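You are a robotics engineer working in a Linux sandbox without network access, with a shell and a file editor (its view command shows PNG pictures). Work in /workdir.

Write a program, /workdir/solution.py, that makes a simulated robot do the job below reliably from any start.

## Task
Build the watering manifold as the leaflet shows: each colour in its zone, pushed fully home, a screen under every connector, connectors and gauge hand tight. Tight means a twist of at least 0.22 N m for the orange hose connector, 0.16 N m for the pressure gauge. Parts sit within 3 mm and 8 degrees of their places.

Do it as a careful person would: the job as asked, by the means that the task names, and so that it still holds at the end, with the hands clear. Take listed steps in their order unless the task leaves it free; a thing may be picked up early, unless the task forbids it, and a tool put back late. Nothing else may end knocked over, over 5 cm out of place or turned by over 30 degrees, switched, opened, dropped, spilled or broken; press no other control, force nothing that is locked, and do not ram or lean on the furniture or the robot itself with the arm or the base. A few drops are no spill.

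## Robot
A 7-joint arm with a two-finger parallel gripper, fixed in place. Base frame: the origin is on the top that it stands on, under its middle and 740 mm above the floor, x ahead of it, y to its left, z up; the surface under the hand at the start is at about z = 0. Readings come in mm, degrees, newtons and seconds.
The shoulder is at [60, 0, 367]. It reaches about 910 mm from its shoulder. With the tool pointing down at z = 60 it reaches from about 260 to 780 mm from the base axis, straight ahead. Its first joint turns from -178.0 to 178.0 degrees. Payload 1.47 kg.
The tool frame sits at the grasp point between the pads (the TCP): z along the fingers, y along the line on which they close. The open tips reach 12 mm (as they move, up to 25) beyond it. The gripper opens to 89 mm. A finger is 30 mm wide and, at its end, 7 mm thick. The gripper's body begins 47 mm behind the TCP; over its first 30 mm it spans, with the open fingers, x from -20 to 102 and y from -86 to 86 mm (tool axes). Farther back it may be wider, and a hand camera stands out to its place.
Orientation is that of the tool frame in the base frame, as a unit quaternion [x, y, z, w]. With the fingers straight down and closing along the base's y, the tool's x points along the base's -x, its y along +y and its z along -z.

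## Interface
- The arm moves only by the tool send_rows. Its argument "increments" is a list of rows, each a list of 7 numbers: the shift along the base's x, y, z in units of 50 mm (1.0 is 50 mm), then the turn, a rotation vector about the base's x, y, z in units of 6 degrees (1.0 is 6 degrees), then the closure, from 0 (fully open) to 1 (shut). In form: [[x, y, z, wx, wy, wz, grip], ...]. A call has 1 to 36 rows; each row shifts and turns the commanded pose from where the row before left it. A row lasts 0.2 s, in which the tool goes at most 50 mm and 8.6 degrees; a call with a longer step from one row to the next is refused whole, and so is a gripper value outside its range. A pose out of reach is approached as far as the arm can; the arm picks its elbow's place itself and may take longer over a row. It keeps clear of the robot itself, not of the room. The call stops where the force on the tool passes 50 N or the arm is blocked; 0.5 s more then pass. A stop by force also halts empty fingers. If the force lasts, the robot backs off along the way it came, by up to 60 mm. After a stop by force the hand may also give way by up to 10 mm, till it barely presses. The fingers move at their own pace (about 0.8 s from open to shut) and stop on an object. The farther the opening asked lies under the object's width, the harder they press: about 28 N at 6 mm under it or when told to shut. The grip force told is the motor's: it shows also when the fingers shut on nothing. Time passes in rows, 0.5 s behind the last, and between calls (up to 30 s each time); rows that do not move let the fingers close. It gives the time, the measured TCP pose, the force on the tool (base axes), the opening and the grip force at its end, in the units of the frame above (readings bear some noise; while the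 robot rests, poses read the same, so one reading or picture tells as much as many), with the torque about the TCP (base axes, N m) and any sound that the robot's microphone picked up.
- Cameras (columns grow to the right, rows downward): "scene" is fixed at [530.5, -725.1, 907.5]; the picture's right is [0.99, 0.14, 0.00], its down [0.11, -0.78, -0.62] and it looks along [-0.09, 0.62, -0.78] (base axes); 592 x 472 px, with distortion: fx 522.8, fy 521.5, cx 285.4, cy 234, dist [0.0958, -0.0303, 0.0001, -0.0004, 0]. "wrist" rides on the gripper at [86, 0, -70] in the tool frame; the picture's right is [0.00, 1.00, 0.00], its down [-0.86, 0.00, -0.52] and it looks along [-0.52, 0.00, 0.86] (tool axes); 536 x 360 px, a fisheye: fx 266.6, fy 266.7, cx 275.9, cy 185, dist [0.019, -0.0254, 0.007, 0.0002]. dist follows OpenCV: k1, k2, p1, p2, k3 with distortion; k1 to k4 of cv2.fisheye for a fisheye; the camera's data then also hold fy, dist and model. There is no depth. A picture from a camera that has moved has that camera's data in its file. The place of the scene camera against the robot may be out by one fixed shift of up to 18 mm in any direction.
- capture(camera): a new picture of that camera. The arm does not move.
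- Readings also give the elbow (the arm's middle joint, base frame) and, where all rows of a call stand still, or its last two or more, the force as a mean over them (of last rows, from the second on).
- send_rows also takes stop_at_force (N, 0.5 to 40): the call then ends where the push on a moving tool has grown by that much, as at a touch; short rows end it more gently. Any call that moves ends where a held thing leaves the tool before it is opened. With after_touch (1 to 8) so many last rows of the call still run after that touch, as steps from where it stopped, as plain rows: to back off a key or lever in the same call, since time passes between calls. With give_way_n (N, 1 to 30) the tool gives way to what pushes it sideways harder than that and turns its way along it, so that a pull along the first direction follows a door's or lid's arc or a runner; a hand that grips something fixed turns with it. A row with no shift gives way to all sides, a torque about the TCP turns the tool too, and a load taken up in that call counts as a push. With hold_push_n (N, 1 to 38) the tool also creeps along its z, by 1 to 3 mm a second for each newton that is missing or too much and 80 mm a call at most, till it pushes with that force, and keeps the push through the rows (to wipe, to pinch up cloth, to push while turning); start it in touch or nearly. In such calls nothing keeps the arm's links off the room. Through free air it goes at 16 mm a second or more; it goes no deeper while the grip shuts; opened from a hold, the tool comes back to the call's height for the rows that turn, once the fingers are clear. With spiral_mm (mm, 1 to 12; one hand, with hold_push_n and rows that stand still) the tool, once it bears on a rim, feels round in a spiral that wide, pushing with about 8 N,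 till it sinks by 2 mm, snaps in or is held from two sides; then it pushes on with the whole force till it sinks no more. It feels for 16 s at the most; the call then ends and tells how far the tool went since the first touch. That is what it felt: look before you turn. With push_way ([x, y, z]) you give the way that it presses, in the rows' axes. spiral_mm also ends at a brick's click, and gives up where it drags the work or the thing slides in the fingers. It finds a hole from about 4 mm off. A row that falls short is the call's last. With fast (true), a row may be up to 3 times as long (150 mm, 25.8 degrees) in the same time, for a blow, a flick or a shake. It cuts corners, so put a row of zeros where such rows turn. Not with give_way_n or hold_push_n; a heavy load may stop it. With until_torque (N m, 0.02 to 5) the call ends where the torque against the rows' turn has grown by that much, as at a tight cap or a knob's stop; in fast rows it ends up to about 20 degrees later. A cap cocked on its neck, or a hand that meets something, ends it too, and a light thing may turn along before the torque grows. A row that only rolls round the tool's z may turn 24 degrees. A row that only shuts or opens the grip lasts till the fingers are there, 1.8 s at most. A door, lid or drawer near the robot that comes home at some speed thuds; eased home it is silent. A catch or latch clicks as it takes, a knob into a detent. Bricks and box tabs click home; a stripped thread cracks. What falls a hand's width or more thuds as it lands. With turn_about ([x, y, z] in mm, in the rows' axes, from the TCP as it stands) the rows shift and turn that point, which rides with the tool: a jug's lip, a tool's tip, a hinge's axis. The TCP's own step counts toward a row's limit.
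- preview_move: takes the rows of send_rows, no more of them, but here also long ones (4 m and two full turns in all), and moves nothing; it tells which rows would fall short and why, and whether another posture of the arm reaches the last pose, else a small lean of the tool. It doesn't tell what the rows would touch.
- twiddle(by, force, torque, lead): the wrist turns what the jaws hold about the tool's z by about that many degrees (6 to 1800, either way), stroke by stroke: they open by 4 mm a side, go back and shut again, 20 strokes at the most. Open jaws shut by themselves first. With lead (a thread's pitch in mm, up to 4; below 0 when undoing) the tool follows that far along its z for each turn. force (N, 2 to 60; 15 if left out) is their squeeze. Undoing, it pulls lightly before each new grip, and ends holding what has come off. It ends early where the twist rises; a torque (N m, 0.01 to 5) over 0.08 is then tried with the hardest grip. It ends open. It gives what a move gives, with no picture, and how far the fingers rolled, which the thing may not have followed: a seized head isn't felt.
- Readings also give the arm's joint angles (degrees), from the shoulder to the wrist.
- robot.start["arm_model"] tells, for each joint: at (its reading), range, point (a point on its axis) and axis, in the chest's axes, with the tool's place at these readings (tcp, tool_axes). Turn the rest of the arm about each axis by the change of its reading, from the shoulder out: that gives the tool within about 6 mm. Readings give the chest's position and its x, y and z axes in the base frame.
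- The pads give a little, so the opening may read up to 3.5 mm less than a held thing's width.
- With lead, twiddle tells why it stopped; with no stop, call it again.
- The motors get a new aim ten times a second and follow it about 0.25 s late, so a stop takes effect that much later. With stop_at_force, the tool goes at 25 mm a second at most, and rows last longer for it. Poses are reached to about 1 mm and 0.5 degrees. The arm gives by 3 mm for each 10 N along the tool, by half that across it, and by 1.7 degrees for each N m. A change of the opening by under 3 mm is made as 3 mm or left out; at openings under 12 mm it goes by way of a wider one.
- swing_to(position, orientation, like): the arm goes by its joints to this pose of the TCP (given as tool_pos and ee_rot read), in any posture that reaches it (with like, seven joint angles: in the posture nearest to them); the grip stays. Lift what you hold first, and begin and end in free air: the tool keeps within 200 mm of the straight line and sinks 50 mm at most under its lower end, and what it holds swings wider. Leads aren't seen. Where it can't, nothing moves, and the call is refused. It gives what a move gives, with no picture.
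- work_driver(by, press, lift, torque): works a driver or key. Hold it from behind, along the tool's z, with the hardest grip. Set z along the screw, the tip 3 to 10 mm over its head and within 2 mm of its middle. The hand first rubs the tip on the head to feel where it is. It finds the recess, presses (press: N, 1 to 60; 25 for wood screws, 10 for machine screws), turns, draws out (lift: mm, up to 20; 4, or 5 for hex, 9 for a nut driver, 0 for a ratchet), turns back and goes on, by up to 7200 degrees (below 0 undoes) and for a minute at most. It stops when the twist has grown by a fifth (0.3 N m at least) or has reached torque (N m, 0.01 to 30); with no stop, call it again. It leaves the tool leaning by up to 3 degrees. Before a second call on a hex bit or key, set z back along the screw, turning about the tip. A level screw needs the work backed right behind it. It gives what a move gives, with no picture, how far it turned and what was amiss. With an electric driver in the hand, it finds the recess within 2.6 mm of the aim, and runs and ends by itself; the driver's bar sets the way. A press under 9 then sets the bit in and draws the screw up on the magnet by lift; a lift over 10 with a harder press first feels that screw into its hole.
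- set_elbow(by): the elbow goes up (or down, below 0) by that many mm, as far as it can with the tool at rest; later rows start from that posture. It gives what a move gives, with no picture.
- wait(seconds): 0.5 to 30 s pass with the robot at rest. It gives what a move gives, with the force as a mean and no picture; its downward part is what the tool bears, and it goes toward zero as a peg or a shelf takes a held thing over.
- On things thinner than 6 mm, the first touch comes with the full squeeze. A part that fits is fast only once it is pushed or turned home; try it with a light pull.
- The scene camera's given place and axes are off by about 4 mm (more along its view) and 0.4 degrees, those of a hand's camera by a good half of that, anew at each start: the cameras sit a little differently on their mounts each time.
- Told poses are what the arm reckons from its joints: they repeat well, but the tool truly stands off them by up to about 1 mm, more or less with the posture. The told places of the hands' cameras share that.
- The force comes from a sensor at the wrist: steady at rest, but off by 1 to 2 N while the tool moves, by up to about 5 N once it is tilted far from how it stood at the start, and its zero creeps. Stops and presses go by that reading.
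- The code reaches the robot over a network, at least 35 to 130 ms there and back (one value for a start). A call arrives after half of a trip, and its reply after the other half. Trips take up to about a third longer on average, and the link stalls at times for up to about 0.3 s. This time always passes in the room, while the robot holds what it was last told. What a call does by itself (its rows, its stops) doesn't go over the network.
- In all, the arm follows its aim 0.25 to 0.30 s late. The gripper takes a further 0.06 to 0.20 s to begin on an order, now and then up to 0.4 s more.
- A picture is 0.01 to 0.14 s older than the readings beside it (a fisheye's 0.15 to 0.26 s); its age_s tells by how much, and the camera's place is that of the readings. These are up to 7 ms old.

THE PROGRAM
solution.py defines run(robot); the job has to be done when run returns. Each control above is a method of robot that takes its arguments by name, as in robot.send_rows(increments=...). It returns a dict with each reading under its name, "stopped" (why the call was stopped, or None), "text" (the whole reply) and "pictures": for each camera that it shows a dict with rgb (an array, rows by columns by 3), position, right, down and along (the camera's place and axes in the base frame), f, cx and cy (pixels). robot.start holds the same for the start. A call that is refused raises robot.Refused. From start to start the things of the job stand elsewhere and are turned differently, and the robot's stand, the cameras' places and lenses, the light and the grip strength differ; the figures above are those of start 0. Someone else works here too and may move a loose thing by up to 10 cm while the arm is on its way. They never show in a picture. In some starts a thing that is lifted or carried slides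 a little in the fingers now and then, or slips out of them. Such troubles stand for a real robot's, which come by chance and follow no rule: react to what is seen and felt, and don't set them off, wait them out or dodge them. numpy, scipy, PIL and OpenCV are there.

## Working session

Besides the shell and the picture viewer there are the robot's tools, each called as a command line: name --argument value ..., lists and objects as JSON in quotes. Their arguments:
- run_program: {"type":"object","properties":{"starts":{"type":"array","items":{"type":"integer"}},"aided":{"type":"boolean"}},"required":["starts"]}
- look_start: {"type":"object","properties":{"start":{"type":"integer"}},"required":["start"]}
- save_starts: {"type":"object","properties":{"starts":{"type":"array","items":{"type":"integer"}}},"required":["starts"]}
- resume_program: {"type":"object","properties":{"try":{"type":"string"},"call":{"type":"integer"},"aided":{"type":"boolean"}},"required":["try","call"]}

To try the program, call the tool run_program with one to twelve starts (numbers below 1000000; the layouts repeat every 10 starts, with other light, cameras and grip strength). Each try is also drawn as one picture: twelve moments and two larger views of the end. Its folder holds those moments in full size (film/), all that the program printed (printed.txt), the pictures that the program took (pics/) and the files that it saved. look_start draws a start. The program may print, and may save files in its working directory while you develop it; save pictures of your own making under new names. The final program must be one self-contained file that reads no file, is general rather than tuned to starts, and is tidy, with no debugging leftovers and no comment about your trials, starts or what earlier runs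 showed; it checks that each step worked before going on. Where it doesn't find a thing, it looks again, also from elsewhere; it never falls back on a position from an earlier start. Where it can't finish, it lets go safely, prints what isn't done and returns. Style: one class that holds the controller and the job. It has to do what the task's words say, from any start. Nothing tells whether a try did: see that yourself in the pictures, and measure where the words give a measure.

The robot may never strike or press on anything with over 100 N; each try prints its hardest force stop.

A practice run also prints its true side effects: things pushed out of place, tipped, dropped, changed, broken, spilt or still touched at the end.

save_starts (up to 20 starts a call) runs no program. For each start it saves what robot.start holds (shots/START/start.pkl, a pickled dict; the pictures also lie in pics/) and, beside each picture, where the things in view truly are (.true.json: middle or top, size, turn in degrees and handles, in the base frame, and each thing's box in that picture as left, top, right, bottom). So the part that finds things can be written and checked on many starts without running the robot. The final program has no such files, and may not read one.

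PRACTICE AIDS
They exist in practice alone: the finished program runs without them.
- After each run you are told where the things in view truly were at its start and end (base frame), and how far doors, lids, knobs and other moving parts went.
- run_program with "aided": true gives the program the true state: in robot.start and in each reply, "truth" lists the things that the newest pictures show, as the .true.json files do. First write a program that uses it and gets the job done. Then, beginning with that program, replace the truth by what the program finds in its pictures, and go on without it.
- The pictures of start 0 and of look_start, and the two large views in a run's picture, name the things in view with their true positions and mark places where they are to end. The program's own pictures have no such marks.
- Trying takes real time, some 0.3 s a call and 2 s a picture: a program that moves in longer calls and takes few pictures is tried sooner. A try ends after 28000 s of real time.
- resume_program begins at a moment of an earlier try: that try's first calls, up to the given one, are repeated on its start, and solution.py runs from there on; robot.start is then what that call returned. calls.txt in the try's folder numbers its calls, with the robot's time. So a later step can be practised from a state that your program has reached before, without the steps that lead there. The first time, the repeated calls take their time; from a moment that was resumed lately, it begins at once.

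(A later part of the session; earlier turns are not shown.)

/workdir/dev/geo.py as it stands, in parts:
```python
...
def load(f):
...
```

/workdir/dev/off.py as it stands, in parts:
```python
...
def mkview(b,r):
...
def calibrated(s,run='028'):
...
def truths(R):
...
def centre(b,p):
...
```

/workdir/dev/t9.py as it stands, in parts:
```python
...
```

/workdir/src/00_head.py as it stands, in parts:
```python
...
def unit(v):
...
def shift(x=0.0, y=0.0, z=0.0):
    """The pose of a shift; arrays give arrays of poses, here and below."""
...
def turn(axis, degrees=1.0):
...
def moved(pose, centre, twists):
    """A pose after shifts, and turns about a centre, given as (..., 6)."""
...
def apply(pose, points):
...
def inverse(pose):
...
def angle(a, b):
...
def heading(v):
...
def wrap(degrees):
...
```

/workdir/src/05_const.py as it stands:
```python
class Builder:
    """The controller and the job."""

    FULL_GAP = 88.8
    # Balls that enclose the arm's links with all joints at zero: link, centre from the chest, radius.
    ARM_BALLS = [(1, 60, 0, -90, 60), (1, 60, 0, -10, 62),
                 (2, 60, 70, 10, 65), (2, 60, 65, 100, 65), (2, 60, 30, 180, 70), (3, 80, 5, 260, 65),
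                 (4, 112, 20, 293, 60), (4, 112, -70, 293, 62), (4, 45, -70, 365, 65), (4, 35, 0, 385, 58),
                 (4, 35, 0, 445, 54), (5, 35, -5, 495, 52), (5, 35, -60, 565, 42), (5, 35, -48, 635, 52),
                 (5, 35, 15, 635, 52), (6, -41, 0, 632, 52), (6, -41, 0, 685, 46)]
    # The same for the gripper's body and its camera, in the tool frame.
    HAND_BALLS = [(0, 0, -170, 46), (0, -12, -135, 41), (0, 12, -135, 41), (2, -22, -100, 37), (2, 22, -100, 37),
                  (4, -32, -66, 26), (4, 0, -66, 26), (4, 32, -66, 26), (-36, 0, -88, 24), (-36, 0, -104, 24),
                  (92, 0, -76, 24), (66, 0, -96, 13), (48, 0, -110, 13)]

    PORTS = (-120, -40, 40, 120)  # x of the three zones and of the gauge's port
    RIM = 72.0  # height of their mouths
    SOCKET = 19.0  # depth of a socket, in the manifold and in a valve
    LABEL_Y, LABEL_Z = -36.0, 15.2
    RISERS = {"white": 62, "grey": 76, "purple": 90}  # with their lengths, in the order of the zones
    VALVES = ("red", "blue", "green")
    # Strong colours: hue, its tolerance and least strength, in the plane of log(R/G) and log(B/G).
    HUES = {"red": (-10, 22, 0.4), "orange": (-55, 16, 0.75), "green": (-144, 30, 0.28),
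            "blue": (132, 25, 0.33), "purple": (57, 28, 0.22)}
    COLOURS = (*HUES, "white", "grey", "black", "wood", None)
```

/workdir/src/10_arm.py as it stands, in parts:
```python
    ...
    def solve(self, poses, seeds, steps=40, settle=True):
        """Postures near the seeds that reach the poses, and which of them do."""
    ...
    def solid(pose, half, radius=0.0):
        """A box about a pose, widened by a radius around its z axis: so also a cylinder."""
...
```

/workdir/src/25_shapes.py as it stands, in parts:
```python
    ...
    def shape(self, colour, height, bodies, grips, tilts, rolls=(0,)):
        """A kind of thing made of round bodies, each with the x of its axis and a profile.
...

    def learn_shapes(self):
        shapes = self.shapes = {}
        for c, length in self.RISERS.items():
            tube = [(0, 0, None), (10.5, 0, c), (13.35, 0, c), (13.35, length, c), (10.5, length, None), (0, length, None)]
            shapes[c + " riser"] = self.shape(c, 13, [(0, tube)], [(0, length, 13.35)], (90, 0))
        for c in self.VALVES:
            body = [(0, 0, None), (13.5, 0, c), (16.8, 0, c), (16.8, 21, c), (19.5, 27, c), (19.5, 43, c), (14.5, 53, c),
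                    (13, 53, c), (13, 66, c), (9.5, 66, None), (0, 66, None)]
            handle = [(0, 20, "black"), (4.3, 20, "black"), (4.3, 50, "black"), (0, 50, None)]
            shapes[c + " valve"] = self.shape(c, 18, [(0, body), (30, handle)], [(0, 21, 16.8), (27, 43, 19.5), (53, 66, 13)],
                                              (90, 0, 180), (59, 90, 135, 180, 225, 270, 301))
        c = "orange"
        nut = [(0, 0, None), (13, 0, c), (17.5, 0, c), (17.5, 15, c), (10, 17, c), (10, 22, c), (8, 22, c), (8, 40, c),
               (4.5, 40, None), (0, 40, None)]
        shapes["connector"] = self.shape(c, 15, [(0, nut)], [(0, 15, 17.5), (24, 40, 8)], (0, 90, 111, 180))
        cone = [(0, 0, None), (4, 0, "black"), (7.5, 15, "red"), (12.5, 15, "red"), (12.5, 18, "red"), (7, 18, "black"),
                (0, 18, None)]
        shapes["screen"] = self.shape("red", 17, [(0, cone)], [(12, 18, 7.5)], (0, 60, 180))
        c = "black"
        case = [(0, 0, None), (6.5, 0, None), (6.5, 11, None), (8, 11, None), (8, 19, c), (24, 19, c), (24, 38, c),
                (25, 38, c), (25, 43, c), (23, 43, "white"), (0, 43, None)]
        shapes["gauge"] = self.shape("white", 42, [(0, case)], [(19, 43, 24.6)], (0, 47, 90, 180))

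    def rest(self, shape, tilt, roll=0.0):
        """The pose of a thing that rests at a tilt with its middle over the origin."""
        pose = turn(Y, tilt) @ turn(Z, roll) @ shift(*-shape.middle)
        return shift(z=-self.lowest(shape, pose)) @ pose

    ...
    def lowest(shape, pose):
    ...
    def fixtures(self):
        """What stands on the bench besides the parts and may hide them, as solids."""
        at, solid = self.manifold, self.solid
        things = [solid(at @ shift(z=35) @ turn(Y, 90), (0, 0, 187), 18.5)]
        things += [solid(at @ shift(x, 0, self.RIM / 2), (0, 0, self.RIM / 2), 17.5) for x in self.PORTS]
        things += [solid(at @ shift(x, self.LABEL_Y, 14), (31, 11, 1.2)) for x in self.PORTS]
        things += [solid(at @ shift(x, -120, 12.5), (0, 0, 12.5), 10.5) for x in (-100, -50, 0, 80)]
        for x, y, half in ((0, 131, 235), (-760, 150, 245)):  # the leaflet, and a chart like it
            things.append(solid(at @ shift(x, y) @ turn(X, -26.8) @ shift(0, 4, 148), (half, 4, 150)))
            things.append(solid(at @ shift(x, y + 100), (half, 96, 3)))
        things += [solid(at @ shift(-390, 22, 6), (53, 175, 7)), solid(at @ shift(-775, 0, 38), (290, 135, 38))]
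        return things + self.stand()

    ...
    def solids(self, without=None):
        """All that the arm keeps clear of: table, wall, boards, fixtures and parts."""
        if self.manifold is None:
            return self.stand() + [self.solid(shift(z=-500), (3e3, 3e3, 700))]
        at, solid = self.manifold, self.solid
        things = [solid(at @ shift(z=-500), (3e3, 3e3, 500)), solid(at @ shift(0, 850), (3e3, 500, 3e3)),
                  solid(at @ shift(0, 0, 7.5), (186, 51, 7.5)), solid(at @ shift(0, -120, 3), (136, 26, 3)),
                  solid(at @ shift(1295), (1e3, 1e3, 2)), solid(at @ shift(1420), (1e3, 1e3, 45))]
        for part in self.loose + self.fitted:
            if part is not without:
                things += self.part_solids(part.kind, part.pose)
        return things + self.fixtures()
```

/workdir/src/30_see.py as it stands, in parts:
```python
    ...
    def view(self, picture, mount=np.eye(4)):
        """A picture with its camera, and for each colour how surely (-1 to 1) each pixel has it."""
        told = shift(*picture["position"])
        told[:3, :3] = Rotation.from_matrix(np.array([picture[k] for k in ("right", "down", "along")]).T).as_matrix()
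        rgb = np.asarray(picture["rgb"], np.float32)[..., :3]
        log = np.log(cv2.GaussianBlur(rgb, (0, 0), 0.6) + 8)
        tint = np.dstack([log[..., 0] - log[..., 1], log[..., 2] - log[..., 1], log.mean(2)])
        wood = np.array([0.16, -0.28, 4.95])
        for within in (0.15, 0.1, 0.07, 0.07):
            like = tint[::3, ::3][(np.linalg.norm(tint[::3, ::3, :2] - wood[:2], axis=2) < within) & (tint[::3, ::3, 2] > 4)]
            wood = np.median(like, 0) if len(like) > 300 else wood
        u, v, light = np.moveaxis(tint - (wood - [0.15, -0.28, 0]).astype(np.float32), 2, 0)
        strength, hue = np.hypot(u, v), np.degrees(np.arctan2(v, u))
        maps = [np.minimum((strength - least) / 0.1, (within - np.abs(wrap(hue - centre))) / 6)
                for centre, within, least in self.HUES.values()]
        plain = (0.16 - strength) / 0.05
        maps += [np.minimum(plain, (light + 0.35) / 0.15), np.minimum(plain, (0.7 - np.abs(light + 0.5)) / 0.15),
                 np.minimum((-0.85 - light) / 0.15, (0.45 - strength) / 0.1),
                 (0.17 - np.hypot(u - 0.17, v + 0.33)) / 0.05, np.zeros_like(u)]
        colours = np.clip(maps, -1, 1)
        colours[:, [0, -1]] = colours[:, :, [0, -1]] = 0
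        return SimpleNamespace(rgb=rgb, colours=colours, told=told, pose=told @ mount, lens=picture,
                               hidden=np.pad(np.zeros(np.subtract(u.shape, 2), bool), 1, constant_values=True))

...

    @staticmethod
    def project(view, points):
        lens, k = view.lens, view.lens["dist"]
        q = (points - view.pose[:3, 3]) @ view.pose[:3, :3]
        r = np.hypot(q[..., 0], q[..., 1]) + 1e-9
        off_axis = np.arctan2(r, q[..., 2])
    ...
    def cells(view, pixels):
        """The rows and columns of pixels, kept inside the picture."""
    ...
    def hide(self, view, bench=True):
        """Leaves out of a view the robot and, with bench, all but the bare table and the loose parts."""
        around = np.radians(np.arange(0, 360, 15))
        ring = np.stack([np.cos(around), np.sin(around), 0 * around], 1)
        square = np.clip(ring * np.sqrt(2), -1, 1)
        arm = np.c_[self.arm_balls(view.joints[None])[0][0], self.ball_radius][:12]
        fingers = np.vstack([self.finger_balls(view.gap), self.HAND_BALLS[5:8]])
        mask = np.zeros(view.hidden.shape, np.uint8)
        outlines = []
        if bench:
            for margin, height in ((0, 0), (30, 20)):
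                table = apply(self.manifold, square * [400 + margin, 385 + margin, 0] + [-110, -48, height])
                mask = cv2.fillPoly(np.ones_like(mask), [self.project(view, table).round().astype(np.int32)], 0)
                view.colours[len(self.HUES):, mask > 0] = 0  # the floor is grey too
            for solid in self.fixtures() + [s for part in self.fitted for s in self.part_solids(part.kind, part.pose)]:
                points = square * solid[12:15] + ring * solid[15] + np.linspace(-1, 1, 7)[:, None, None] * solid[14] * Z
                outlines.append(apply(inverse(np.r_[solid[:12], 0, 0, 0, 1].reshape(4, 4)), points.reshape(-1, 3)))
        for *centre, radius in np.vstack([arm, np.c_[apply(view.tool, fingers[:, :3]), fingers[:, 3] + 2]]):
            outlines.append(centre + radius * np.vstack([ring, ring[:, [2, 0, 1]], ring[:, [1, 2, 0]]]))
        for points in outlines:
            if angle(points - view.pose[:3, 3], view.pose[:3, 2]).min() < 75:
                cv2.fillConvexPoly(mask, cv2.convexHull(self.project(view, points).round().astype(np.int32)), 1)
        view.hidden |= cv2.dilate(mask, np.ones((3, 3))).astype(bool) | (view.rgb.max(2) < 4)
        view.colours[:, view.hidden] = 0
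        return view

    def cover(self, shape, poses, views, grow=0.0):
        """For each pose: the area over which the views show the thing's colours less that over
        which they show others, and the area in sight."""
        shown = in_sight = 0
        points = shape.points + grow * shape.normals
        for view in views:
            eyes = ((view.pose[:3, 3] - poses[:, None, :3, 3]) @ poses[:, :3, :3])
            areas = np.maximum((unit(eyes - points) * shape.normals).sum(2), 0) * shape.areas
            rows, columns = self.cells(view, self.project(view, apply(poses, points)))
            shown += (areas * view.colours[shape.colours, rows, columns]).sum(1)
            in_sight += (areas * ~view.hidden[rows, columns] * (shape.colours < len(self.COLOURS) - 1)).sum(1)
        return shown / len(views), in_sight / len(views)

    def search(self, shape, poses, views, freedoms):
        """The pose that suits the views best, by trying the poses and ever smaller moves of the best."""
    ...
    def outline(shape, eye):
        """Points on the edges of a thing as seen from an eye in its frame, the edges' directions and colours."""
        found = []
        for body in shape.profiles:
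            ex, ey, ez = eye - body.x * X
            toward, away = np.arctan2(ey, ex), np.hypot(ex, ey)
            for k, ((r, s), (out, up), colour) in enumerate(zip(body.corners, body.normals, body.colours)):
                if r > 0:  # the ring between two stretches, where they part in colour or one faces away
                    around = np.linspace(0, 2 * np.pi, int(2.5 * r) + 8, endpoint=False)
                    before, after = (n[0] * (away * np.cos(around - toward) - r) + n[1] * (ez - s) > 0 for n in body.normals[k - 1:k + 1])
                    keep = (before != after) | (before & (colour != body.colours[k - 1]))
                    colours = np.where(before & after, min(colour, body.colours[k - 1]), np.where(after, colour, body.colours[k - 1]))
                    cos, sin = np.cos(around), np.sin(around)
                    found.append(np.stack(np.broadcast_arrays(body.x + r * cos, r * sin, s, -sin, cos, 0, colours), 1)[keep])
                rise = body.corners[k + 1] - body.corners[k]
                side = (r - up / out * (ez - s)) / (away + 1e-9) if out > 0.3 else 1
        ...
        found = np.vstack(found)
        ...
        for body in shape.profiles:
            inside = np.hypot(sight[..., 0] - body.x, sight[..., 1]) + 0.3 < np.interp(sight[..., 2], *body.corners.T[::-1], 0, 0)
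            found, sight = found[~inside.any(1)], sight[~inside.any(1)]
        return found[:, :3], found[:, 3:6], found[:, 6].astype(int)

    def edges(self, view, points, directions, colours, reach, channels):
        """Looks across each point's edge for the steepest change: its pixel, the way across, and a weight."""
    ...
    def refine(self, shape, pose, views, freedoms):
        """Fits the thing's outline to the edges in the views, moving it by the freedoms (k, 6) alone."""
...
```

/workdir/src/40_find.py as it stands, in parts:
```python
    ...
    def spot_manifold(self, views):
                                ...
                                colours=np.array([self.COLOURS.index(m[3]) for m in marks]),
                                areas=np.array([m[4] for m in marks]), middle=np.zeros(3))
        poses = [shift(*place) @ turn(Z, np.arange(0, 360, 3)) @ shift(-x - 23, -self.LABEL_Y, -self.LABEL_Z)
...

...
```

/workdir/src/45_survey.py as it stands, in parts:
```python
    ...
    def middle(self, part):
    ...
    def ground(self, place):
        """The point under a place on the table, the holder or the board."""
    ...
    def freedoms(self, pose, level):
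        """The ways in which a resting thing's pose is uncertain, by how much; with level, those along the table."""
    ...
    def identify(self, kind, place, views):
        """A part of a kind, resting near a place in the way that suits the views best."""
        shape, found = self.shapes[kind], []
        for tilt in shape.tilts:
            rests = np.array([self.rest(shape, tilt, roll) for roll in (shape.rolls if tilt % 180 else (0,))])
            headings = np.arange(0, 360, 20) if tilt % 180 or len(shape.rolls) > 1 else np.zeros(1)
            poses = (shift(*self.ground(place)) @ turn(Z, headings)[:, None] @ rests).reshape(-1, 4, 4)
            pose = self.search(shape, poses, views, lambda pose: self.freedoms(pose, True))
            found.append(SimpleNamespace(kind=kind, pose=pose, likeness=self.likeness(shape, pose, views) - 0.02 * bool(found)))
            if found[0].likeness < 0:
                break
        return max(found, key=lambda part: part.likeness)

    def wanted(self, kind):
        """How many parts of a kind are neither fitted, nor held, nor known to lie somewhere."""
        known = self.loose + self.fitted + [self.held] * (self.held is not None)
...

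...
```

View /workdir/v/a.png

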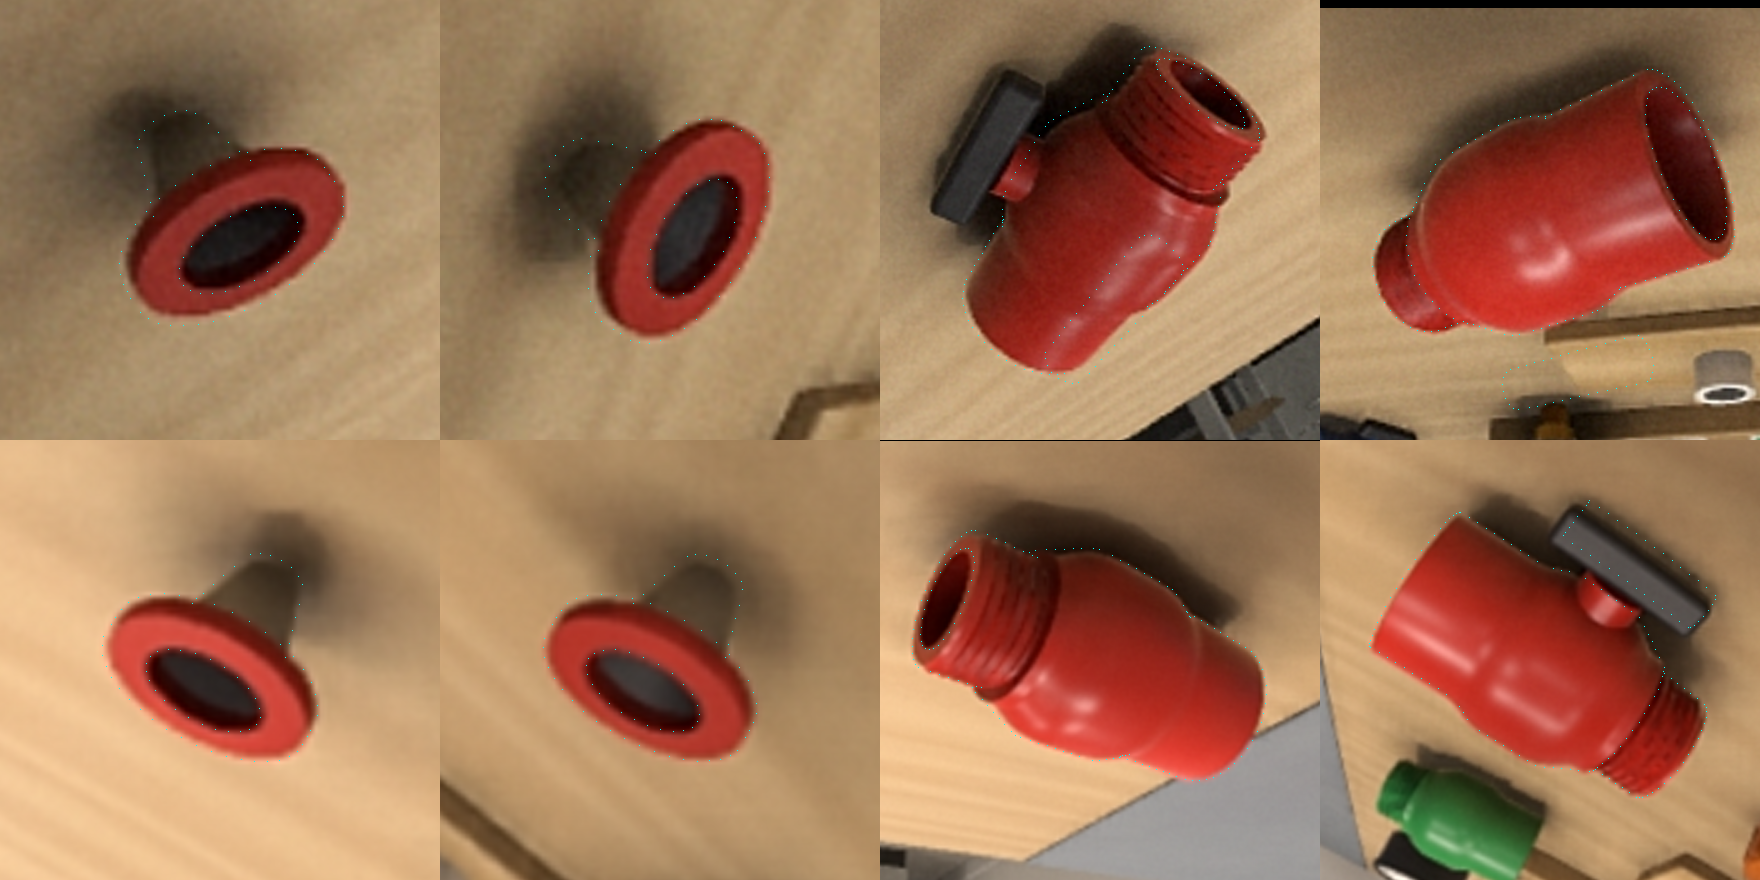

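```bash
cd /workdir && python3 - <<'EOF'
p='src/30_see.py'; s=open(p).read()
s=s.replace('''            eyes = ((view.pose[:3, 3] - poses[:, None, :3, 3]) @ poses[:, :3, :3])
            areas = np.maximum((unit(eyes - points) * shape.normals).sum(2), 0) * shape.areas
''','''            rays = unit((view.pose[:3, 3] - poses[:, None, :3, 3]) @ poses[:, :3, :3] - points)
            areas = np.maximum((rays * shape.normals).sum(2), 0) * shape.areas
            for body in shape.profiles if len(shape.profiles) > 1 else []:  # one body may hide the other
                along = ((body.x * X - points) * rays)[..., :2].sum(2) / (1.0001 - rays[..., 2] ** 2)
                areas[(along > 0) & self.within(body, points + along[..., None] * rays, grow - 0.5)] = 0
''')
s=s.replace('''            inside = np.hypot(sight[..., 0] - body.x, sight[..., 1]) + 0.3 < np.interp(sight[..., 2], *body.corners.T[::-1], 0, 0)
            found, sight = found[~inside.any(1)], sight[~inside.any(1)]
''','''            clear = ~self.within(body, sight, -0.3).any(1)
            found, sight = found[clear], sight[clear]
''')
s=s.replace('''    @staticmethod
    def outline(shape, eye):''','''    @staticmethod
    def within(body, points, margin):
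        return np.hypot(points[..., 0] - body.x, points[..., 1]) < np.interp(points[..., 2], *body.corners.T[::-1], -99, -99) + margin

    def outline(self, shape, eye):''')
s=s.replace("np.minimum((-0.85 - light) / 0.15, (0.45 - strength) / 0.1),","np.maximum(np.minimum(plain, (-0.5 - light) / 0.15), np.minimum((-1.2 - light) / 0.15, (0.45 - strength) / 0.1)),")
open(p,'w').write(s)
p='src/40_find.py'; s=open(p).read()
s=s.replace("areas=np.array([m[4] for m in marks]), middle","areas=np.array([m[4] for m in marks]), profiles=[], middle")
open(p,'w').write(s)
p='src/45_survey.py'; s=open(p).read()
a=s.index("        shape, found = self.shapes[kind], []"); b=s.index("    def wanted")
s=s[:a]+'''        shape, found = self.shapes[kind], []
        for tilt in shape.tilts:
            for roll in shape.rolls if tilt % 180 else (0,):
                headings = np.arange(0, 360, 20) if tilt % 180 or len(shape.rolls) > 1 else np.zeros(1)
                poses = shift(*self.ground(place)) @ turn(Z, headings) @ self.rest(shape, tilt, roll)
                pose = self.search(shape, poses, views, lambda pose: self.freedoms(pose, True))
                likeness = self.likeness(shape, pose, views) - 0.04 * (tilt != shape.tilts[0])
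                found.append(SimpleNamespace(kind=kind, pose=pose, likeness=likeness))
                if found[0].likeness < 0:
                    return found[0]
        return max(found, key=lambda part: part.likeness)

'''+s[b:]
open(p,'w').write(s)
EOF
cd dev && cat > t11.py <<'EOF'
from off import *
# colour statistics on parts with known poses
import re
src=open('/workdir/src/30_see.py').read()
def uvl(rgb):
    log = np.log(cv2.GaussianBlur(rgb, (0, 0), 0.6) + 8)
    tint = np.dstack([log[..., 0] - log[..., 1], log[..., 2] - log[..., 1], log.mean(2)])
    wood = np.array([0.16, -0.28, 4.95])
    for within in (0.15, 0.1, 0.07, 0.07):
        like = tint[::3, ::3][(np.linalg.norm(tint[::3, ::3, :2] - wood[:2], axis=2) < within) & (tint[::3, ::3, 2] > 4)]
        wood = np.median(like, 0) if len(like) > 300 else wood
    return tint-(wood-[.15,-.28,0]),wood
for s in (0,4,5,7):
    R,b,views=calibrated(s,'029'); G={}; S={}; W=[]; P=[]
    for r in R.rec:
        if r['tag']!='survey': G.setdefault(r['tag'][-2:],[]).append(r)
    for (k,c),rs in G.items():
        vs=[b.hide(mkview(b,r)) for r in rs]; p=b.identify(k,np.array(c),vs[:2]); sh=b.shapes[k]
        p.pose=b.refine(sh,p.pose,vs,b.freedoms(p.pose,False)); P.append((k,c,p))
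        for v in vs:
            t,w=uvl(v.rgb); W.append(w); eye=apply(inverse(p.pose),v.pose[:3,3]); f=(unit(eye-sh.points)*sh.normals).sum(1)>.4
            if 'valve' in k: f&=(sh.colours!=7)|(eye[0]>0)
            ce=b.cells(v,b.project(v,apply(p.pose,sh.points[f]))); ok=~v.hidden[ce]
            for col in set(sh.colours[f]): S.setdefault((k if 'valve' not in k or col!=7 else 'handle',b.COLOURS[col]),[]).append(t[ce][ok&(sh.colours[f]==col)])
    pickle.dump(P,open(f'../v/close{s}.pkl','wb'))
    print(s,'wood',np.mean(W,0),np.std(W,0))
    for key,L in sorted(S.items(),key=str):
        if key[1] is None: continue
        L=np.vstack(L); q=lambda a:np.percentile(a,[8,50,92])
        print('  ',key,'hue',q(np.degrees(np.arctan2(L[:,1],L[:,0]))).round() if key[1] in b.HUES else '','str',q(np.hypot(L[:,0],L[:,1])),'light',q(L[:,2]) if key[1] not in b.HUES else '')
EOF
export OMP_NUM_THREADS=1 OPENBLAS_NUM_THREADS=1; python3 t11.py | tr -s ' '
```

```text
0 wood [ 0.17 -0.28 4.85] [0.01 0.01 0.1 ]
 ('blue valve', 'blue') hue [119. 130. 135.] str [0.48 0.73 0.86] light 
 ('connector', 'orange') hue [-58. -53. -45.] str [0.6 0.92 1.23] light 
 ('gauge', 'black') hue str [0.07 0.26 0.38] light [-1.45 -1.23 -0.52]
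 ('gauge', 'white') hue str [0.02 0.06 0.09] light [-0.13 0.26 0.64]
 ('green valve', 'green') hue [-145. -142. -132.] str [0.66 0.97 1.1 ] light 
 ('grey riser', 'grey') hue str [0.01 0.03 0.07] light [-0.62 -0.41 -0.23]
 ('handle', 'black') hue str [0.03 0.14 0.34] light [-1.52 -1.03 -0.86]
 ('purple riser', 'purple') hue [48. 55. 59.] str [0.4 0.53 0.59] light 
 ('red valve', 'red') hue [-21. -11. -5.] str [0.74 1.18 1.34] light 
 ('screen', 'black') hue str [0.02 0.3 1.15] light [-1.73 -1.1 -0.66]
 ('screen', 'red') hue [-57. -10. -7.] str [0.38 0.94 1.08] light 
 ('white riser', 'white') hue str [0.01 0.03 0.08] light [0.05 0.27 0.35]
4 wood [ 0.21 -0.3 4.98] [0.01 0.02 0.11]
 ('blue valve', 'blue') hue [106. 126. 134.] str [0.28 0.61 0.8 ] light 
 ('connector', 'orange') hue [-59. -53. -46.] str [0.61 0.96 1.25] light 
 ('gauge', 'black') hue str [0.08 0.25 0.35] light [-1.7 -1.19 -0.38]
 ('gauge', 'white') hue str [0.04 0.06 0.1 ] light [-0.09 0.36 0.48]
 ('green valve', 'green') hue [-144. -141. -132.] str [0.63 0.93 1.07] light 
 ('grey riser', 'grey') hue str [0.01 0.03 0.06] light [-0.57 -0.32 -0.1 ]
 ('purple riser', 'purple') hue [49. 55. 57.] str [0.4 0.56 0.61] light 
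 ('red valve', 'red') hue [-22. -11. -7.] str [0.79 1.15 1.33] light 
 ('screen', 'black') hue str [0.02 0.26 0.98] light [-1.54 -1.02 -0.5 ]
 ('screen', 'red') hue [-27. -10. -8.] str [0.63 0.92 1.03] light 
 ('white riser', 'white') hue str [0.04 0.05 0.14] light [-0.08 0.23 0.35]
5 wood [ 0.13 -0.25 4.95] [0.01 0.01 0.1 ]
 ('blue valve', 'blue') hue [121. 130. 135.] str [0.5 0.71 0.86] light 
 ('connector', 'orange') hue [-58. -53. -48.] str [0.65 0.95 1.21] light 
 ('gauge', 'black') hue str [0.11 0.26 0.35] light [-1.43 -1.22 -0.46]
 ('gauge', 'white') hue str [0.04 0.06 0.08] light [-0.03 0.36 0.47]
 ('green valve', 'green') hue [-144. -141. -132.] str [0.63 0.95 1.1 ] light 
 ('grey riser', 'grey') hue str [0.01 0.02 0.09] light [-0.56 -0.38 -0.15]
 ('handle', 'black') hue str [0.01 0.03 0.19] light [-1.27 -1.02 -0.98]
 ('purple riser', 'purple') hue [48. 54. 55.] str [0.41 0.55 0.59] light 
 ('red valve', 'red') hue [-19. -10. -6.] str [0.82 1.13 1.31] light 
 ('screen', 'black') hue str [0.02 0.25 1. ] light [-1.52 -1.07 -0.6 ]
 ('screen', 'red') hue [-24. -10. -8.] str [0.63 0.92 1.05] light 
 ('white riser', 'white') hue str [0.03 0.06 0.15] light [-0.19 0.29 0.48]
7 wood [ 0.2 -0.32 4.94] [0.01 0.01 0.12]
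 ('blue valve', 'blue') hue [118. 128. 136.] str [0.45 0.68 0.87] light 
 ('connector', 'orange') hue [-60. -55. -48.] str [0.63 1.01 1.31] light 
 ('gauge', 'black') hue str [0.07 0.21 0.33] light [-1.26 -1.04 -0.38]
 ('gauge', 'white') hue str [0.04 0.06 0.1 ] light [-0.24 0.24 0.34]
 ('green valve', 'green') hue [-145. -142. -137.] str [0.65 0.97 1.1 ] light 
 ('grey riser', 'grey') hue str [0.01 0.02 0.08] light [-0.62 -0.33 -0.13]
 ('handle', 'black') hue str [0.31 0.31 0.31] light [-0.45 -0.44 -0.43]
 ('purple riser', 'purple') hue [39. 53. 55.] str [0.39 0.54 0.59] light 
 ('red valve', 'red') hue [-17. -10. -6.] str [0.82 1.14 1.33] light 
 ('screen', 'black') hue str [0.02 0.08 0.72] light [-1.63 -1.2 -0.43]
 ('screen', 'red') hue [-27. -10. -8.] str [0.61 0.94 1.03] light 
 ('white riser', 'white') hue str [0.02 0.05 0.11] light [0.02 0.21 0.33]
```

```bash
cd /workdir && python3 - <<'EOF'
p='src/30_see.py'; s=open(p).read()
s=s.replace("np.minimum((-1.2 - light) / 0.15, (0.45 - strength) / 0.1))","np.minimum((-0.85 - light) / 0.15, (0.45 - strength) / 0.1))")
s=s.replace("np.minimum(plain, (light + 0.35) / 0.15), np.minimum(plain, (0.7 - np.abs(light + 0.5)) / 0.15)","np.minimum(plain, (light + 0.25) / 0.2), np.minimum(plain, (0.52 - np.abs(light + 0.47)) / 0.15)")
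s=s.replace("plain = (0.16 - strength) / 0.05","plain = (0.18 - strength) / 0.05")
open(p,'w').write(s)
p='src/05_const.py'; s=open(p).read()
s=s.replace('"orange": (-55, 16, 0.75)','"orange": (-53, 16, 0.52)')
open(p,'w').write(s)
EOF
cd dev && cat > t12.py <<'EOF'
from off import *
from scipy.spatial import cKDTree
kind=sys.argv[1]
def model(b,q):
    c='orange'
    if kind=='connector':
        return [(0,[(0,0,None),(13,0,c),(q[0],0,c),(q[1],q[2],c),(q[1],q[3],c),(q[4],q[5],c),(q[4],q[6],c),(q[7],q[6],c),(q[7],q[8],'black'),(q[7],q[9],c),(q[7],38.8,c),(q[10],q[12],c),(q[11],q[12],None),(0,q[12],None)][:-3]+[(q[11],q[12],None),(0,q[12],None)])]
    if kind=='gauge':
        c='black'; return [(0,[(0,0,None),(6.5,0,None),(6.5,11,None),(8,11,None),(8,q[0],c),(q[1],q[0],c),(q[1],38,c),(q[2],39,c),(q[2],q[3],c),(q[4],q[3],'white'),(0,q[3],None)])]
    if kind=='screen':
        return [(0,[(0,0,None),(q[0],0,'black'),(q[1],q[2],'red'),(q[3],q[2],'red'),(q[3],q[4],'red'),(q[5],q[4],'black'),(0,q[4],None)])]
    if kind=='riser':
        return None
q0={'connector':[16,17,1.5,15,10,17,22,8,33.5,35.5,7,4.5,40],'gauge':[22,24,25,43,23],'screen':[4,7.5,15,12.5,18,7],'valve':[13.5,16.8,21,19.5,27,43,14.5,53,13,9.5,30,4.3,20,50,66],'riser':[10.5,13.35,0]}[kind]
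def mk(b,k,q):
    if kind=='valve':
        c=k.split()[0]; m=[(0,[(0,0,None),(q[0],0,c),(q[1],0,c),(q[1],q[2],c),(q[3],q[4],c),(q[3],q[5],c),(q[6],q[7],c),(q[8],q[7],c),(q[8],q[14],c),(q[9],q[14],None),(0,q[14],None)]),(q[10],[(0,q[12],'black'),(q[11],q[12],'black'),(q[11],q[13],'black'),(0,q[13],None)])]
    elif kind=='riser':
        c=k.split()[0]; L=b.RISERS[c]+q[2]; m=[(0,[(0,0,None),(q[0],0,c),(q[1],0,c),(q[1],L,c),(q[0],L,None),(0,L,None)])]
    else: m=model(b,q)
    o=b.shapes[k]; return b.shape(b.COLOURS[o.colour],o.height,m,o.grips,o.tilts,o.rolls)
D=[]
for s in (0,4,5,7):
    R,b,views=calibrated(s,'029')
    for k,c,p in pickle.load(open(f'../v/close{s}.pkl','rb')):
        if kind in k:
            vs=[b.hide(mkview(b,r)) for r in R.rec if r['tag']!='survey' and r['tag'][-2:]==(k,c)]; D.append((s,k,c,p,vs,b))
ch=np.array([[0.2,0.2,0.2],[1,-1,0],[0.5,0.5,-1]],np.float32).T
q=np.array(q0,float)
def dense(b,sh,p,v):
    P,Dr,C=b.outline(sh,apply(inverse(p.pose),v.pose[:3,3])); return apply(p.pose,P),Dr@p.pose[:3,:3].T,C
for it in range(6):
    J=[];E=[];
    S={k:[mk(b,k,q+0.05*e) for e in np.vstack([0*q,np.eye(len(q))])] for k in set(d[1] for d in D)}
    for s,k,c,p,vs,b in D:
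        p.pose=b.refine(S[k][0],p.pose,vs,b.freedoms(p.pose,False))
        Jq=[];Jp=[];e=[]
        for v in vs:
            P,Dr,C=dense(b,S[k][0],p,v); f,a,w=b.edges(v,P,Dr,C,2.5 if it<2 else 1.5,ch); px=b.project(v,P); r=((f-px)*a).sum(1); w=w/np.sqrt(1+(r/.6)**2); col=[]
            for sh in S[k][1:]:
                P2=dense(b,sh,p,v)[0]; d,i=cKDTree(P2).query(P); col.append(np.where(d<.12,((b.project(v,P2[i])-px)*a).sum(1)/.05,0))
            Jq.append(np.array(col).T*w[:,None]); e.append(r*w)
            Jp.append(np.array([((b.project(v,apply(moved(np.eye(4),b.middle(p),.01*t),P))-px)*a).sum(1)/.01 for t in b.freedoms(p.pose,False)]).T*w[:,None])
        Jq,Jp,e=np.vstack(Jq),np.vstack(Jp),np.concatenate(e)
        # height prior
        Jp=np.vstack([Jp,np.diag([.3,.3,.3,.3,15,.3,.3])]); Jq=np.vstack([Jq,np.zeros((7,len(q)))]); e=np.r_[e,0,0,0,0,-10*np.clip(b.lowest(S[k][0],p.pose)-b.ground(b.middle(p))[2],-1,1)*(kind!='valve'),0,0]
        H=np.linalg.pinv(Jp); J.append(Jq-Jp@(H@Jq)); E.append(e-Jp@(H@e))
    J=np.vstack(J);E=np.concatenate(E); q=q+np.clip(np.linalg.solve(J.T@J+5*np.eye(len(q)),J.T@E),-1,1)
print(kind,q,'rms %.2f'%np.sqrt(np.mean(E**2)))
print([(s,round(angle(p.pose[:3,2],Z)),round(b.lowest(S[k][0],p.pose)-b.ground(b.middle(p))[2],1))+((round(angle(p.pose[:3,0],-Z)),) if kind=='valve' else ()) for s,k,c,p,vs,b in D])
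EOF
export OMP_NUM_THREADS=1 OPENBLAS_NUM_THREADS=1; (for k in connector gauge screen; do python3 t12.py $k; done > /tmp/a.txt 2>&1 & for k in valve riser; do python3 t12.py $k; done > /tmp/b.txt 2>&1; wait); cat /tmp/a.txt /tmp/b.txt | sed 's/np.float64//g'
```

```text
connector [15.73 16.43  0.81 15.43  9.84 17.38 22.19  7.68 34.23 34.29  7.    4.19 40.27] rms 0.27
[(0, 0, (-0.9)), (0, 1, (-0.8)), (0, 0, (-0.3)), (4, 1, (0.3)), (4, 0, (0.6)), (4, 0, (0.1)), (5, 1, (-0.8)), (5, 1, (-0.7)), (5, 1, (-0.2)), (7, 1, (0.3)), (7, 0, (-0.0)), (7, 1, (-0.2))]
gauge [22.18 23.6  24.92 42.03 22.9 ] rms 0.24
[(0, 2, (-0.8)), (4, 1, (0.6)), (5, 1, (-0.1)), (7, 1, (0.5))]
screen [ 3.6   7.76 15.92 12.14 18.33  7.01] rms 0.27
[(0, 1, (0.1)), (0, 1, (-1.1)), (0, 3, (0.1)), (4, 1, (0.3)), (4, 2, (0.5)), (4, 5, (0.5)), (5, 0, (-0.4)), (5, 2, (-0.1)), (5, 2, (-0.6)), (7, 1, (0.1)), (7, 2, (2.0)), (7, 2, (-0.1))]
valve [14.56 16.8  18.67 19.27 26.72 40.05 14.44 52.04 12.6   8.91 29.49  4.67 18.19 50.36 65.5 ] rms 0.23
[(0, 90, (-1.5), 58), (0, 90, (-1.4), 58), (0, 89, (-8.5), 42), (4, 90, (-13.1), 15), (4, 90, (-5.8), 45), (4, 91, (-1.0), 58), (5, 91, (-0.0), 95), (5, 90, (-0.9), 57), (5, 89, (-3.4), 53), (7, 90, (0.1), 131), (7, 92, (-1.1), 58), (7, 91, (-6.8), 44)]
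riser [10.75 13.19 -0.53] rms 0.20
[(0, 89, (-0.1)), (0, 91, (-1.1)), (0, 90, (0.2)), (4, 90, (1.0)), (4, 90, (0.5)), (4, 91, (0.7)), (5, 89, (-0.1)), (5, 90, (-0.0)), (5, 91, (-0.6)), (7, 90, (0.8)), (7, 90, (0.7)), (7, 90, (0.7))]
```

```bash
cd /workdir && python3 - <<'EOF'
p='src/25_shapes.py'; s=open(p).read()
a=s.index("    def learn_shapes(self):"); b=s.index("    def rest(self")
s=s[:a]+'''    def learn_shapes(self):
        shapes = self.shapes = {}
        for c, length in self.RISERS.items():
            tube = [(0, 0, None), (10.7, 0, c), (13.2, 0, c), (13.2, length, c), (10.7, length, None), (0, length, None)]
            shapes[c + " riser"] = self.shape(c, 13, [(0, tube)], [(0, length, 13.3)], (90, 0))
        for c in self.VALVES:
            body = [(0, 0, None), (14.3, 0, c), (16.8, 0, c), (16.8, 19, c), (19.3, 26.7, c), (19.3, 40.3, c),
                    (14.4, 52.3, c), (12.7, 52.3, c), (12.7, 65.8, c), (9, 65.8, None), (0, 65.8, None)]
            handle = [(0, 18.3, "black"), (4.7, 18.3, "black"), (4.7, 50.4, "black"), (0, 50.4, None)]
            shapes[c + " valve"] = self.shape(c, 18, [(0, body), (29.5, handle)], [(0, 19, 16.8), (25, 42, 19.4), (53, 66, 13)],
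                                              (90, 0, 180), (60, 100, 140, 180, 220, 260, 300))
        c = "orange"
        nut = [(0, 0, None), (13, 0, c), (15.8, 0, c), (16.5, 1, c), (16.5, 15.4, c), (9.9, 17.3, c), (9.9, 22.2, c),
               (7.7, 22.2, c), (7.7, 39, c), (6.8, 40.1, c), (4.2, 40.1, None), (0, 40.1, None)]
        shapes["connector"] = self.shape(c, 15, [(0, nut)], [(0, 15.5, 17.3), (23, 40, 8)], (0, 90, 111, 180))
        cone = [(0, 0, None), (3.6, 0, "black"), (7.7, 15.8, "red"), (12.2, 15.8, "red"), (12.2, 18.2, "red"),
                (7, 18.2, "black"), (0, 18.2, None)]
        shapes["screen"] = self.shape("red", 17, [(0, cone)], [(8, 18, 12.5)], (0, 61, 180))
        c = "black"
        case = [(0, 0, None), (6.5, 0, None), (6.5, 11, None), (8, 11, None), (8, 22.2, c), (23.7, 22.2, c), (23.7, 38, c),
                (24.9, 39, c), (24.9, 42.5, c), (22.9, 42.5, "white"), (0, 42.5, None)]
        shapes["gauge"] = self.shape("white", 42, [(0, case)], [(22, 42.5, 24.7)], (0, 52, 90, 180))

'''+s[b:]
open(p,'w').write(s)
EOF
cd dev; export OMP_NUM_THREADS=1 OPENBLAS_NUM_THREADS=1; (python3 t9.py 0 1 2 3 4 > /tmp/a.txt 2>&1 &  python3 t9.py 5 6 7 8 9 > /tmp/b.txt 2>&1; wait); cat /tmp/a.txt /tmp/b.txt
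```

```text
0 n 12 6s redve 0.84 d1, greve 0.78 d2, greer 0.82 d1, purer 0.77 d2, bluve 0.72 d2, conor 0.90 d1, conor 0.89 d1, conor 0.88 d1, whier 0.78 d2, gauge 0.65 d2, scren 0.83 d2, scren 0.56 d1 
     rejected [('grey riser', 0.52, [-478.0, -64.0]), ('white riser', 0.34, [156.0, -51.0]), ('grey riser', 0.31, [-478.0, 51.0]), ('screen', 0.29, [95.0, -228.0])]
1 n 12 6s redve 0.78 d0, bluve 0.77 d4, purer 0.78 d1, greve 0.74 d3, greer 0.75 d2, conor 0.87 d1, conor 0.86 d1, conor 0.85 d1, whier 0.71 d2, gauge 0.60 d3, scren 0.40 d1, scren 0.39 d0 
     rejected [('grey riser', 0.46, [-485.0, -135.0]), ('white riser', 0.36, [159.0, -244.0]), ('grey riser', 0.35, [-479.0, -55.0]), ('grey riser', 0.3, [-479.0, 52.0])]
2 n 13 6s redve 0.77 d1, purer 0.78 d2, bluve 0.72 d1, greve 0.70 d2, conor 0.87 d1, conor 0.87 d2, conor 0.82 d2, gauge 0.66 d2, greer 0.66 d1, whier 0.67 d1, scren 0.63 d1, scren 0.50 d2, scren 0.46 d1 
     rejected [('white riser', 0.48, [-485.0, -136.0]), ('white riser', 0.43, [153.0, -213.0]), ('screen', 0.28, [263.0, -102.0]), ('grey riser', 0.0, [111.0, 132.0])]
3 n 13 6s redve 0.79 d10, greve 0.78 d1, purer 0.79 d1, greer 0.79 d1, conor 0.90 d0, conor 0.89 d1, whier 0.80 d1, conor 0.88 d1, bluve 0.65 d2, gauge 0.65 d1, scren 0.75 d1, scren 0.59 d2, scren 0.54 d1 
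     rejected [('white riser', 0.53, [123.0, 84.0]), ('grey riser', 0.46, [-479.0, -87.0]), ('screen', 0.46, [286.0, 124.0]), ('grey riser', 0.34, [-479.0, 23.0])]
4 n 13 5s redve 0.89 d3, greve 0.76 d1, purer 0.77 d1, greer 0.80 d1, whier 0.84 d1, conor 0.89 d1, conor 0.88 d1, conor 0.87 d1, gauge 0.66 d2, bluve 0.61 d1, scren 0.56 d1, scren 0.48 d1, scren 0.41 d1 
     rejected [('white riser', 0.48, [233.0, -20.0]), ('grey riser', 0.42, [-477.0, -136.0]), ('screen', 0.34, [213.0, -252.0]), ('gauge', -0.06, [-143.0, -179.0])]
5 n 12 6s redve 0.82 d2, greve 0.79 d1, bluve 0.71 d1, whier 0.81 d0, conor 0.89 d0, conor 0.88 d1, conor 0.87 d1, purer 0.71 d0, gauge 0.62 d3, greer 0.60 d1, scren 0.51 d0, scren 0.43 d0 
     rejected [('screen', 0.29, [-283.0, 111.0]), ('white riser', 0.28, [174.0, -287.0]), ('white riser', 0.27, [-484.0, -139.0]), ('screen', 0.25, [-3.0, 83.0])]
6 n 13 6s redve 0.79 d5 YAW -169, greve 0.77 d2, bluve 0.73 d1, purer 0.74 d3, conor 0.89 d3, conor 0.88 d1, conor 0.87 d3, greer 0.74 d2, gauge 0.70 d2, whier 0.67 d2, scren 0.52 d3, scren 0.41 d2, scren 0.39 d1 
     rejected [('screen', 0.57, [294.0, 175.0]), ('white riser', 0.29, [56.0, 75.0]), ('gauge', -0.07, [-476.0, -144.0]), ('red valve', -0.07, [-329.0, 16.0])]
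7 n 12 6s redve 0.81 d2, greve 0.79 d2, whier 0.80 d1, conor 0.89 d0, conor 0.89 d0, greer 0.73 d1, conor 0.84 d2, bluve 0.67 d1, gauge 0.70 d1, purer 0.68 d2, scren 0.64 d2, scren 0.50 d0 
     rejected [('white riser', 0.39, [99.0, -89.0]), ('screen', 0.26, [-34.0, 71.0]), ('screen', 0.22, [-263.0, -190.0]), ('white riser', 0.22, [-485.0, -137.0])]
8 n 12 6s redve 0.85 d10, greve 0.75 d2, greer 0.80 d0 YAW 10, purer 0.75 d2, whier 0.81 d1, conor 0.89 d1, conor 0.88 d1, bluve 0.68 d2, conor 0.86 d1, gauge 0.66 d2, scren 0.49 d0, scren 0.43 d0 
     rejected [('white riser', 0.32, [-488.0, -137.0]), ('screen', 0.31, [222.0, 11.0]), ('screen', 0.3, [-248.0, -137.0]), ('grey riser', 0.29, [-479.0, -79.0])]
9 n 13 6s redve 0.82 d1, purer 0.80 d2, greve 0.74 d1, bluve 0.73 d1 YAW 177, conor 0.89 d0, conor 0.88 d1, conor 0.87 d1, whier 0.74 d1, greer 0.69 d1, gauge 0.61 d0, scren 0.55 d1, scren 0.52 d0, scren 0.46 d1 
     rejected [('screen', 0.39, [286.0, 87.0]), ('white riser', 0.27, [-488.0, -136.0]), ('grey riser', 0.0, [38.0, 132.0]), ('white riser', -0.02, [-196.0, -173.0])]
```

```bash
cd /workdir && python3 - <<'EOF'
p='src/25_shapes.py'; s=open(p).read()
s=s.replace('(3.6, 0, "black"), (7.7, 15.8, "red")','(3.6, 0, None), (7.7, 15.8, "red")')
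s=s.replace('''        things += [solid(at @ shift(-390, 22, 6), (53, 175, 7)), solid(at @ shift(-775, 0, 38), (290, 135, 38))]
''','')
s=s.replace('''solid(at @ shift(1295), (1e3, 1e3, 2)), solid(at @ shift(1420), (1e3, 1e3, 45))]''','''solid(at @ shift(-390, 22, 6), (53, 175, 7)), solid(at @ shift(-770, 0, 38), (295, 150, 38)),
                  solid(at @ shift(1295), (1e3, 1e3, 2)), solid(at @ shift(1420), (1e3, 1e3, 45))]''')
s=s.replace('''table, wall, boards, fixtures and parts."""''','''table, wall, boards, tubes, what lies off the table, fixtures and parts."""''')
open(p,'w').write(s)
p='src/30_see.py'; s=open(p).read()
s=s.replace("for margin, height in ((0, 0), (30, 20)):","for margin, height in ((0, 0), (45, 20)):").replace("square * [400 + margin, 385 + margin, 0] + [-110, -48, height]","square * [328 + margin, 365 + margin, 0] + [-38, -68, height]").replace("# the floor is grey too","# the floor and the tubes are grey and white too")
open(p,'w').write(s)
p='src/45_survey.py'; s=open(p).read()
s=s.replace('''    def wanted(''','''    def polish(self, part, views):
        """Fits a resting part to the edges in the views; its height and tilt too, if they differ enough."""
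        shape, place = self.shapes[part.kind], self.middle(part)
        level = max(angle(view.pose[:3, 3] - place, views[0].pose[:3, 3] - place) for view in views) < 20
        pose = self.refine(shape, part.pose, views, self.freedoms(part.pose, level))
        rolls = np.arange(-45, 46, 3)
        lows = np.array([self.lowest(shape, pose @ turn(Z, roll)) for roll in rolls]) - self.manifold[2, 3]
        part.pose = pose @ turn(Z, rolls[np.argmin(np.abs(rolls) - 9 * np.minimum(lows + 1, 0))])  # no handle in the table
        part.likeness = self.likeness(shape, part.pose, views)
        return part

    def wanted(''')
open(p,'w').write(s)
EOF
cd dev; cat > t13.py <<'EOF'
from off import *
ims=[]
for s in map(int,sys.argv[1:]):
    R,b,views=calibrated(s,'029'); G={}; T=truths(R); out=[]
    for r in R.rec:
        if r['tag']!='survey' and r['tag'][0]!='near': G.setdefault(r['tag'],[]).append(r)
    for (k,c),rs in G.items():
        vs=[b.hide(mkview(b,r)) for r in rs]; t=[t for t in T if tuple(t['centre'])==c][0]; o=k[:3]+k[-2:]
        for V in (vs,vs[:1]):
            p=b.polish(b.identify(k,np.array(c)+np.random.normal(0,3,3),V),V); tilt=angle(p.pose[:3,2],Z)
            dy=wrap(heading(p.pose[:3,2])-t['yaw']+90) if tilt>20 else 0
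            if 'riser' in p.kind: dy=wrap(2*dy)/2
            o+=' | %.2f d%.1f'%(p.likeness,np.linalg.norm(centre(b,p)-c))+(' TILT %d/%d'%(tilt,t['tilt']) if abs(tilt-t['tilt'])>4 else '')+(' YAW %d'%dy if abs(dy)>2.5 else '')+(' r%d'%angle(p.pose[:3,0],-Z) if 'valve' in k else '')
        out.append(o)
    print(s,*out,sep='\n   ')
EOF
export OMP_NUM_THREADS=1 OPENBLAS_NUM_THREADS=1; (python3 t13.py 0 4 > /tmp/a.txt 2>&1 &  python3 t13.py 5 7 > /tmp/b.txt 2>&1; wait); paste /tmp/a.txt /tmp/b.txt | column -t -s$'\t'; (python3 t9.py 0 1 2 3 4 > /tmp/a.txt 2>&1 &  python3 t9.py 5 6 7 8 9 > /tmp/b.txt 2>&1; wait); cat /tmp/a.txt /tmp/b.txt | sed 's/redve.*gauge//' 
```

```text
0 n 12 6s  0.66 d2, scren 0.63 d2, scren 0.57 d3 TILT 61/0 YAW -32 
     rejected [('screen', 0.36, [111.0, -224.0]), ('white riser', 0.34, [156.0, -51.0]), ('gauge', -0.07, [-159.0, 75.0]), ('screen', -0.19, [39.0, -89.0])]
1 n 13 6s  0.60 d4, scren 0.62 d4 TILT 60/0 YAW -179, scren 0.61 d5 TILT 57/0 YAW 35, scren 0.54 d10 TILT 60/0 YAW -130 
     rejected [('white riser', 0.36, [159.0, -244.0]), ('screen', 0.34, [54.0, 68.0]), ('gauge', 0.19, [-52.0, 73.0]), ('white riser', -0.37, [-225.0, -3.0])]
2 n 13 6s  0.65 d2, greer 0.65 d1, whier 0.67 d1, scren 0.70 d1, scren 0.67 d8 TILT 61/0 YAW 88, scren 0.63 d8 TILT 60/0 YAW -158 
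     rejected [('screen', 0.43, [265.0, -104.0]), ('white riser', 0.43, [153.0, -213.0]), ('grey riser', -0.09, [115.0, 130.0]), ('white riser', -0.13, [-129.0, -267.0])]
3 n 13 6s greve 0.77 d1,  0.66 d1, scren 0.74 d1, scren 0.68 d1, scren 0.66 d1 
     rejected [('white riser', 0.53, [123.0, 84.0]), ('screen', 0.5, [276.0, 119.0]), ('gauge', -0.12, [-148.0, -244.0]), ('red valve', -0.38, [89.0, -45.0])]
4 n 13 5s  0.66 d2, bluve 0.61 d1, scren 0.61 d7 TILT 59/0 YAW 139, scren 0.58 d1, scren 0.50 d1 
     rejected [('white riser', 0.47, [235.0, -20.0]), ('screen', 0.34, [215.0, -256.0]), ('gauge', -0.08, [-143.0, -180.0]), ('blue valve', -0.12, [-433.0, -122.0])]
5 n 13 6s  0.63 d1, greer 0.61 d0, scren 0.66 d7 TILT 61/0 YAW -41, scren 0.60 d0, scren 0.59 d7 TILT 61/0 YAW 89 
     rejected [('screen', 0.39, [1.0, 76.0]), ('white riser', 0.28, [174.0, -287.0]), ('white riser', -0.03, [-135.0, -304.0]), ('gauge', -0.14, [-227.0, 9.0])]
6 n 13 6s  0.70 d2, whier 0.67 d2, scren 0.60 d2, scren 0.58 d3, scren 0.54 d5 TILT 61/0 YAW -125 
     rejected [('screen', 0.57, [295.0, 183.0]), ('white riser', 0.29, [56.0, 75.0]), ('white riser', -0.23, [-249.0, -118.0]), ('gauge', -0.31, [48.0, -202.0])]
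7 n 13 6s  0.71 d1, purer 0.69 d2, scren 0.76 d2, scren 0.59 d1, scren 0.55 d9 TILT 60/0 YAW -46 
     rejected [('screen', 0.39, [-25.0, 85.0]), ('white riser', 0.39, [99.0, -89.0]), ('gauge', -0.05, [-223.0, -281.0]), ('white riser', -0.2, [-209.0, -119.0])]
8 n 13 5s  0.68 d1, scren 0.60 d9 TILT 60/0 YAW 40, scren 0.57 d1, scren 0.57 d1 
     rejected [('screen', 0.34, [223.0, 8.0]), ('white riser', 0.24, [-150.0, -82.0]), ('gauge', -0.19, [-229.0, 21.0]), ('white riser', -0.42, [-49.0, 76.0])]
9 n 13 6s  0.62 d1, scren 0.72 d1, scren 0.66 d10 TILT 61/0 YAW 75, scren 0.63 d8 TILT 60/0 YAW -94 
     rejected [('screen', 0.44, [267.0, 73.0]), ('grey riser', -0.01, [25.0, 131.0]), ('white riser', -0.02, [-196.0, -173.0]), ('gauge', -0.17, [-62.0, -232.0])]bash: column: command not found
```

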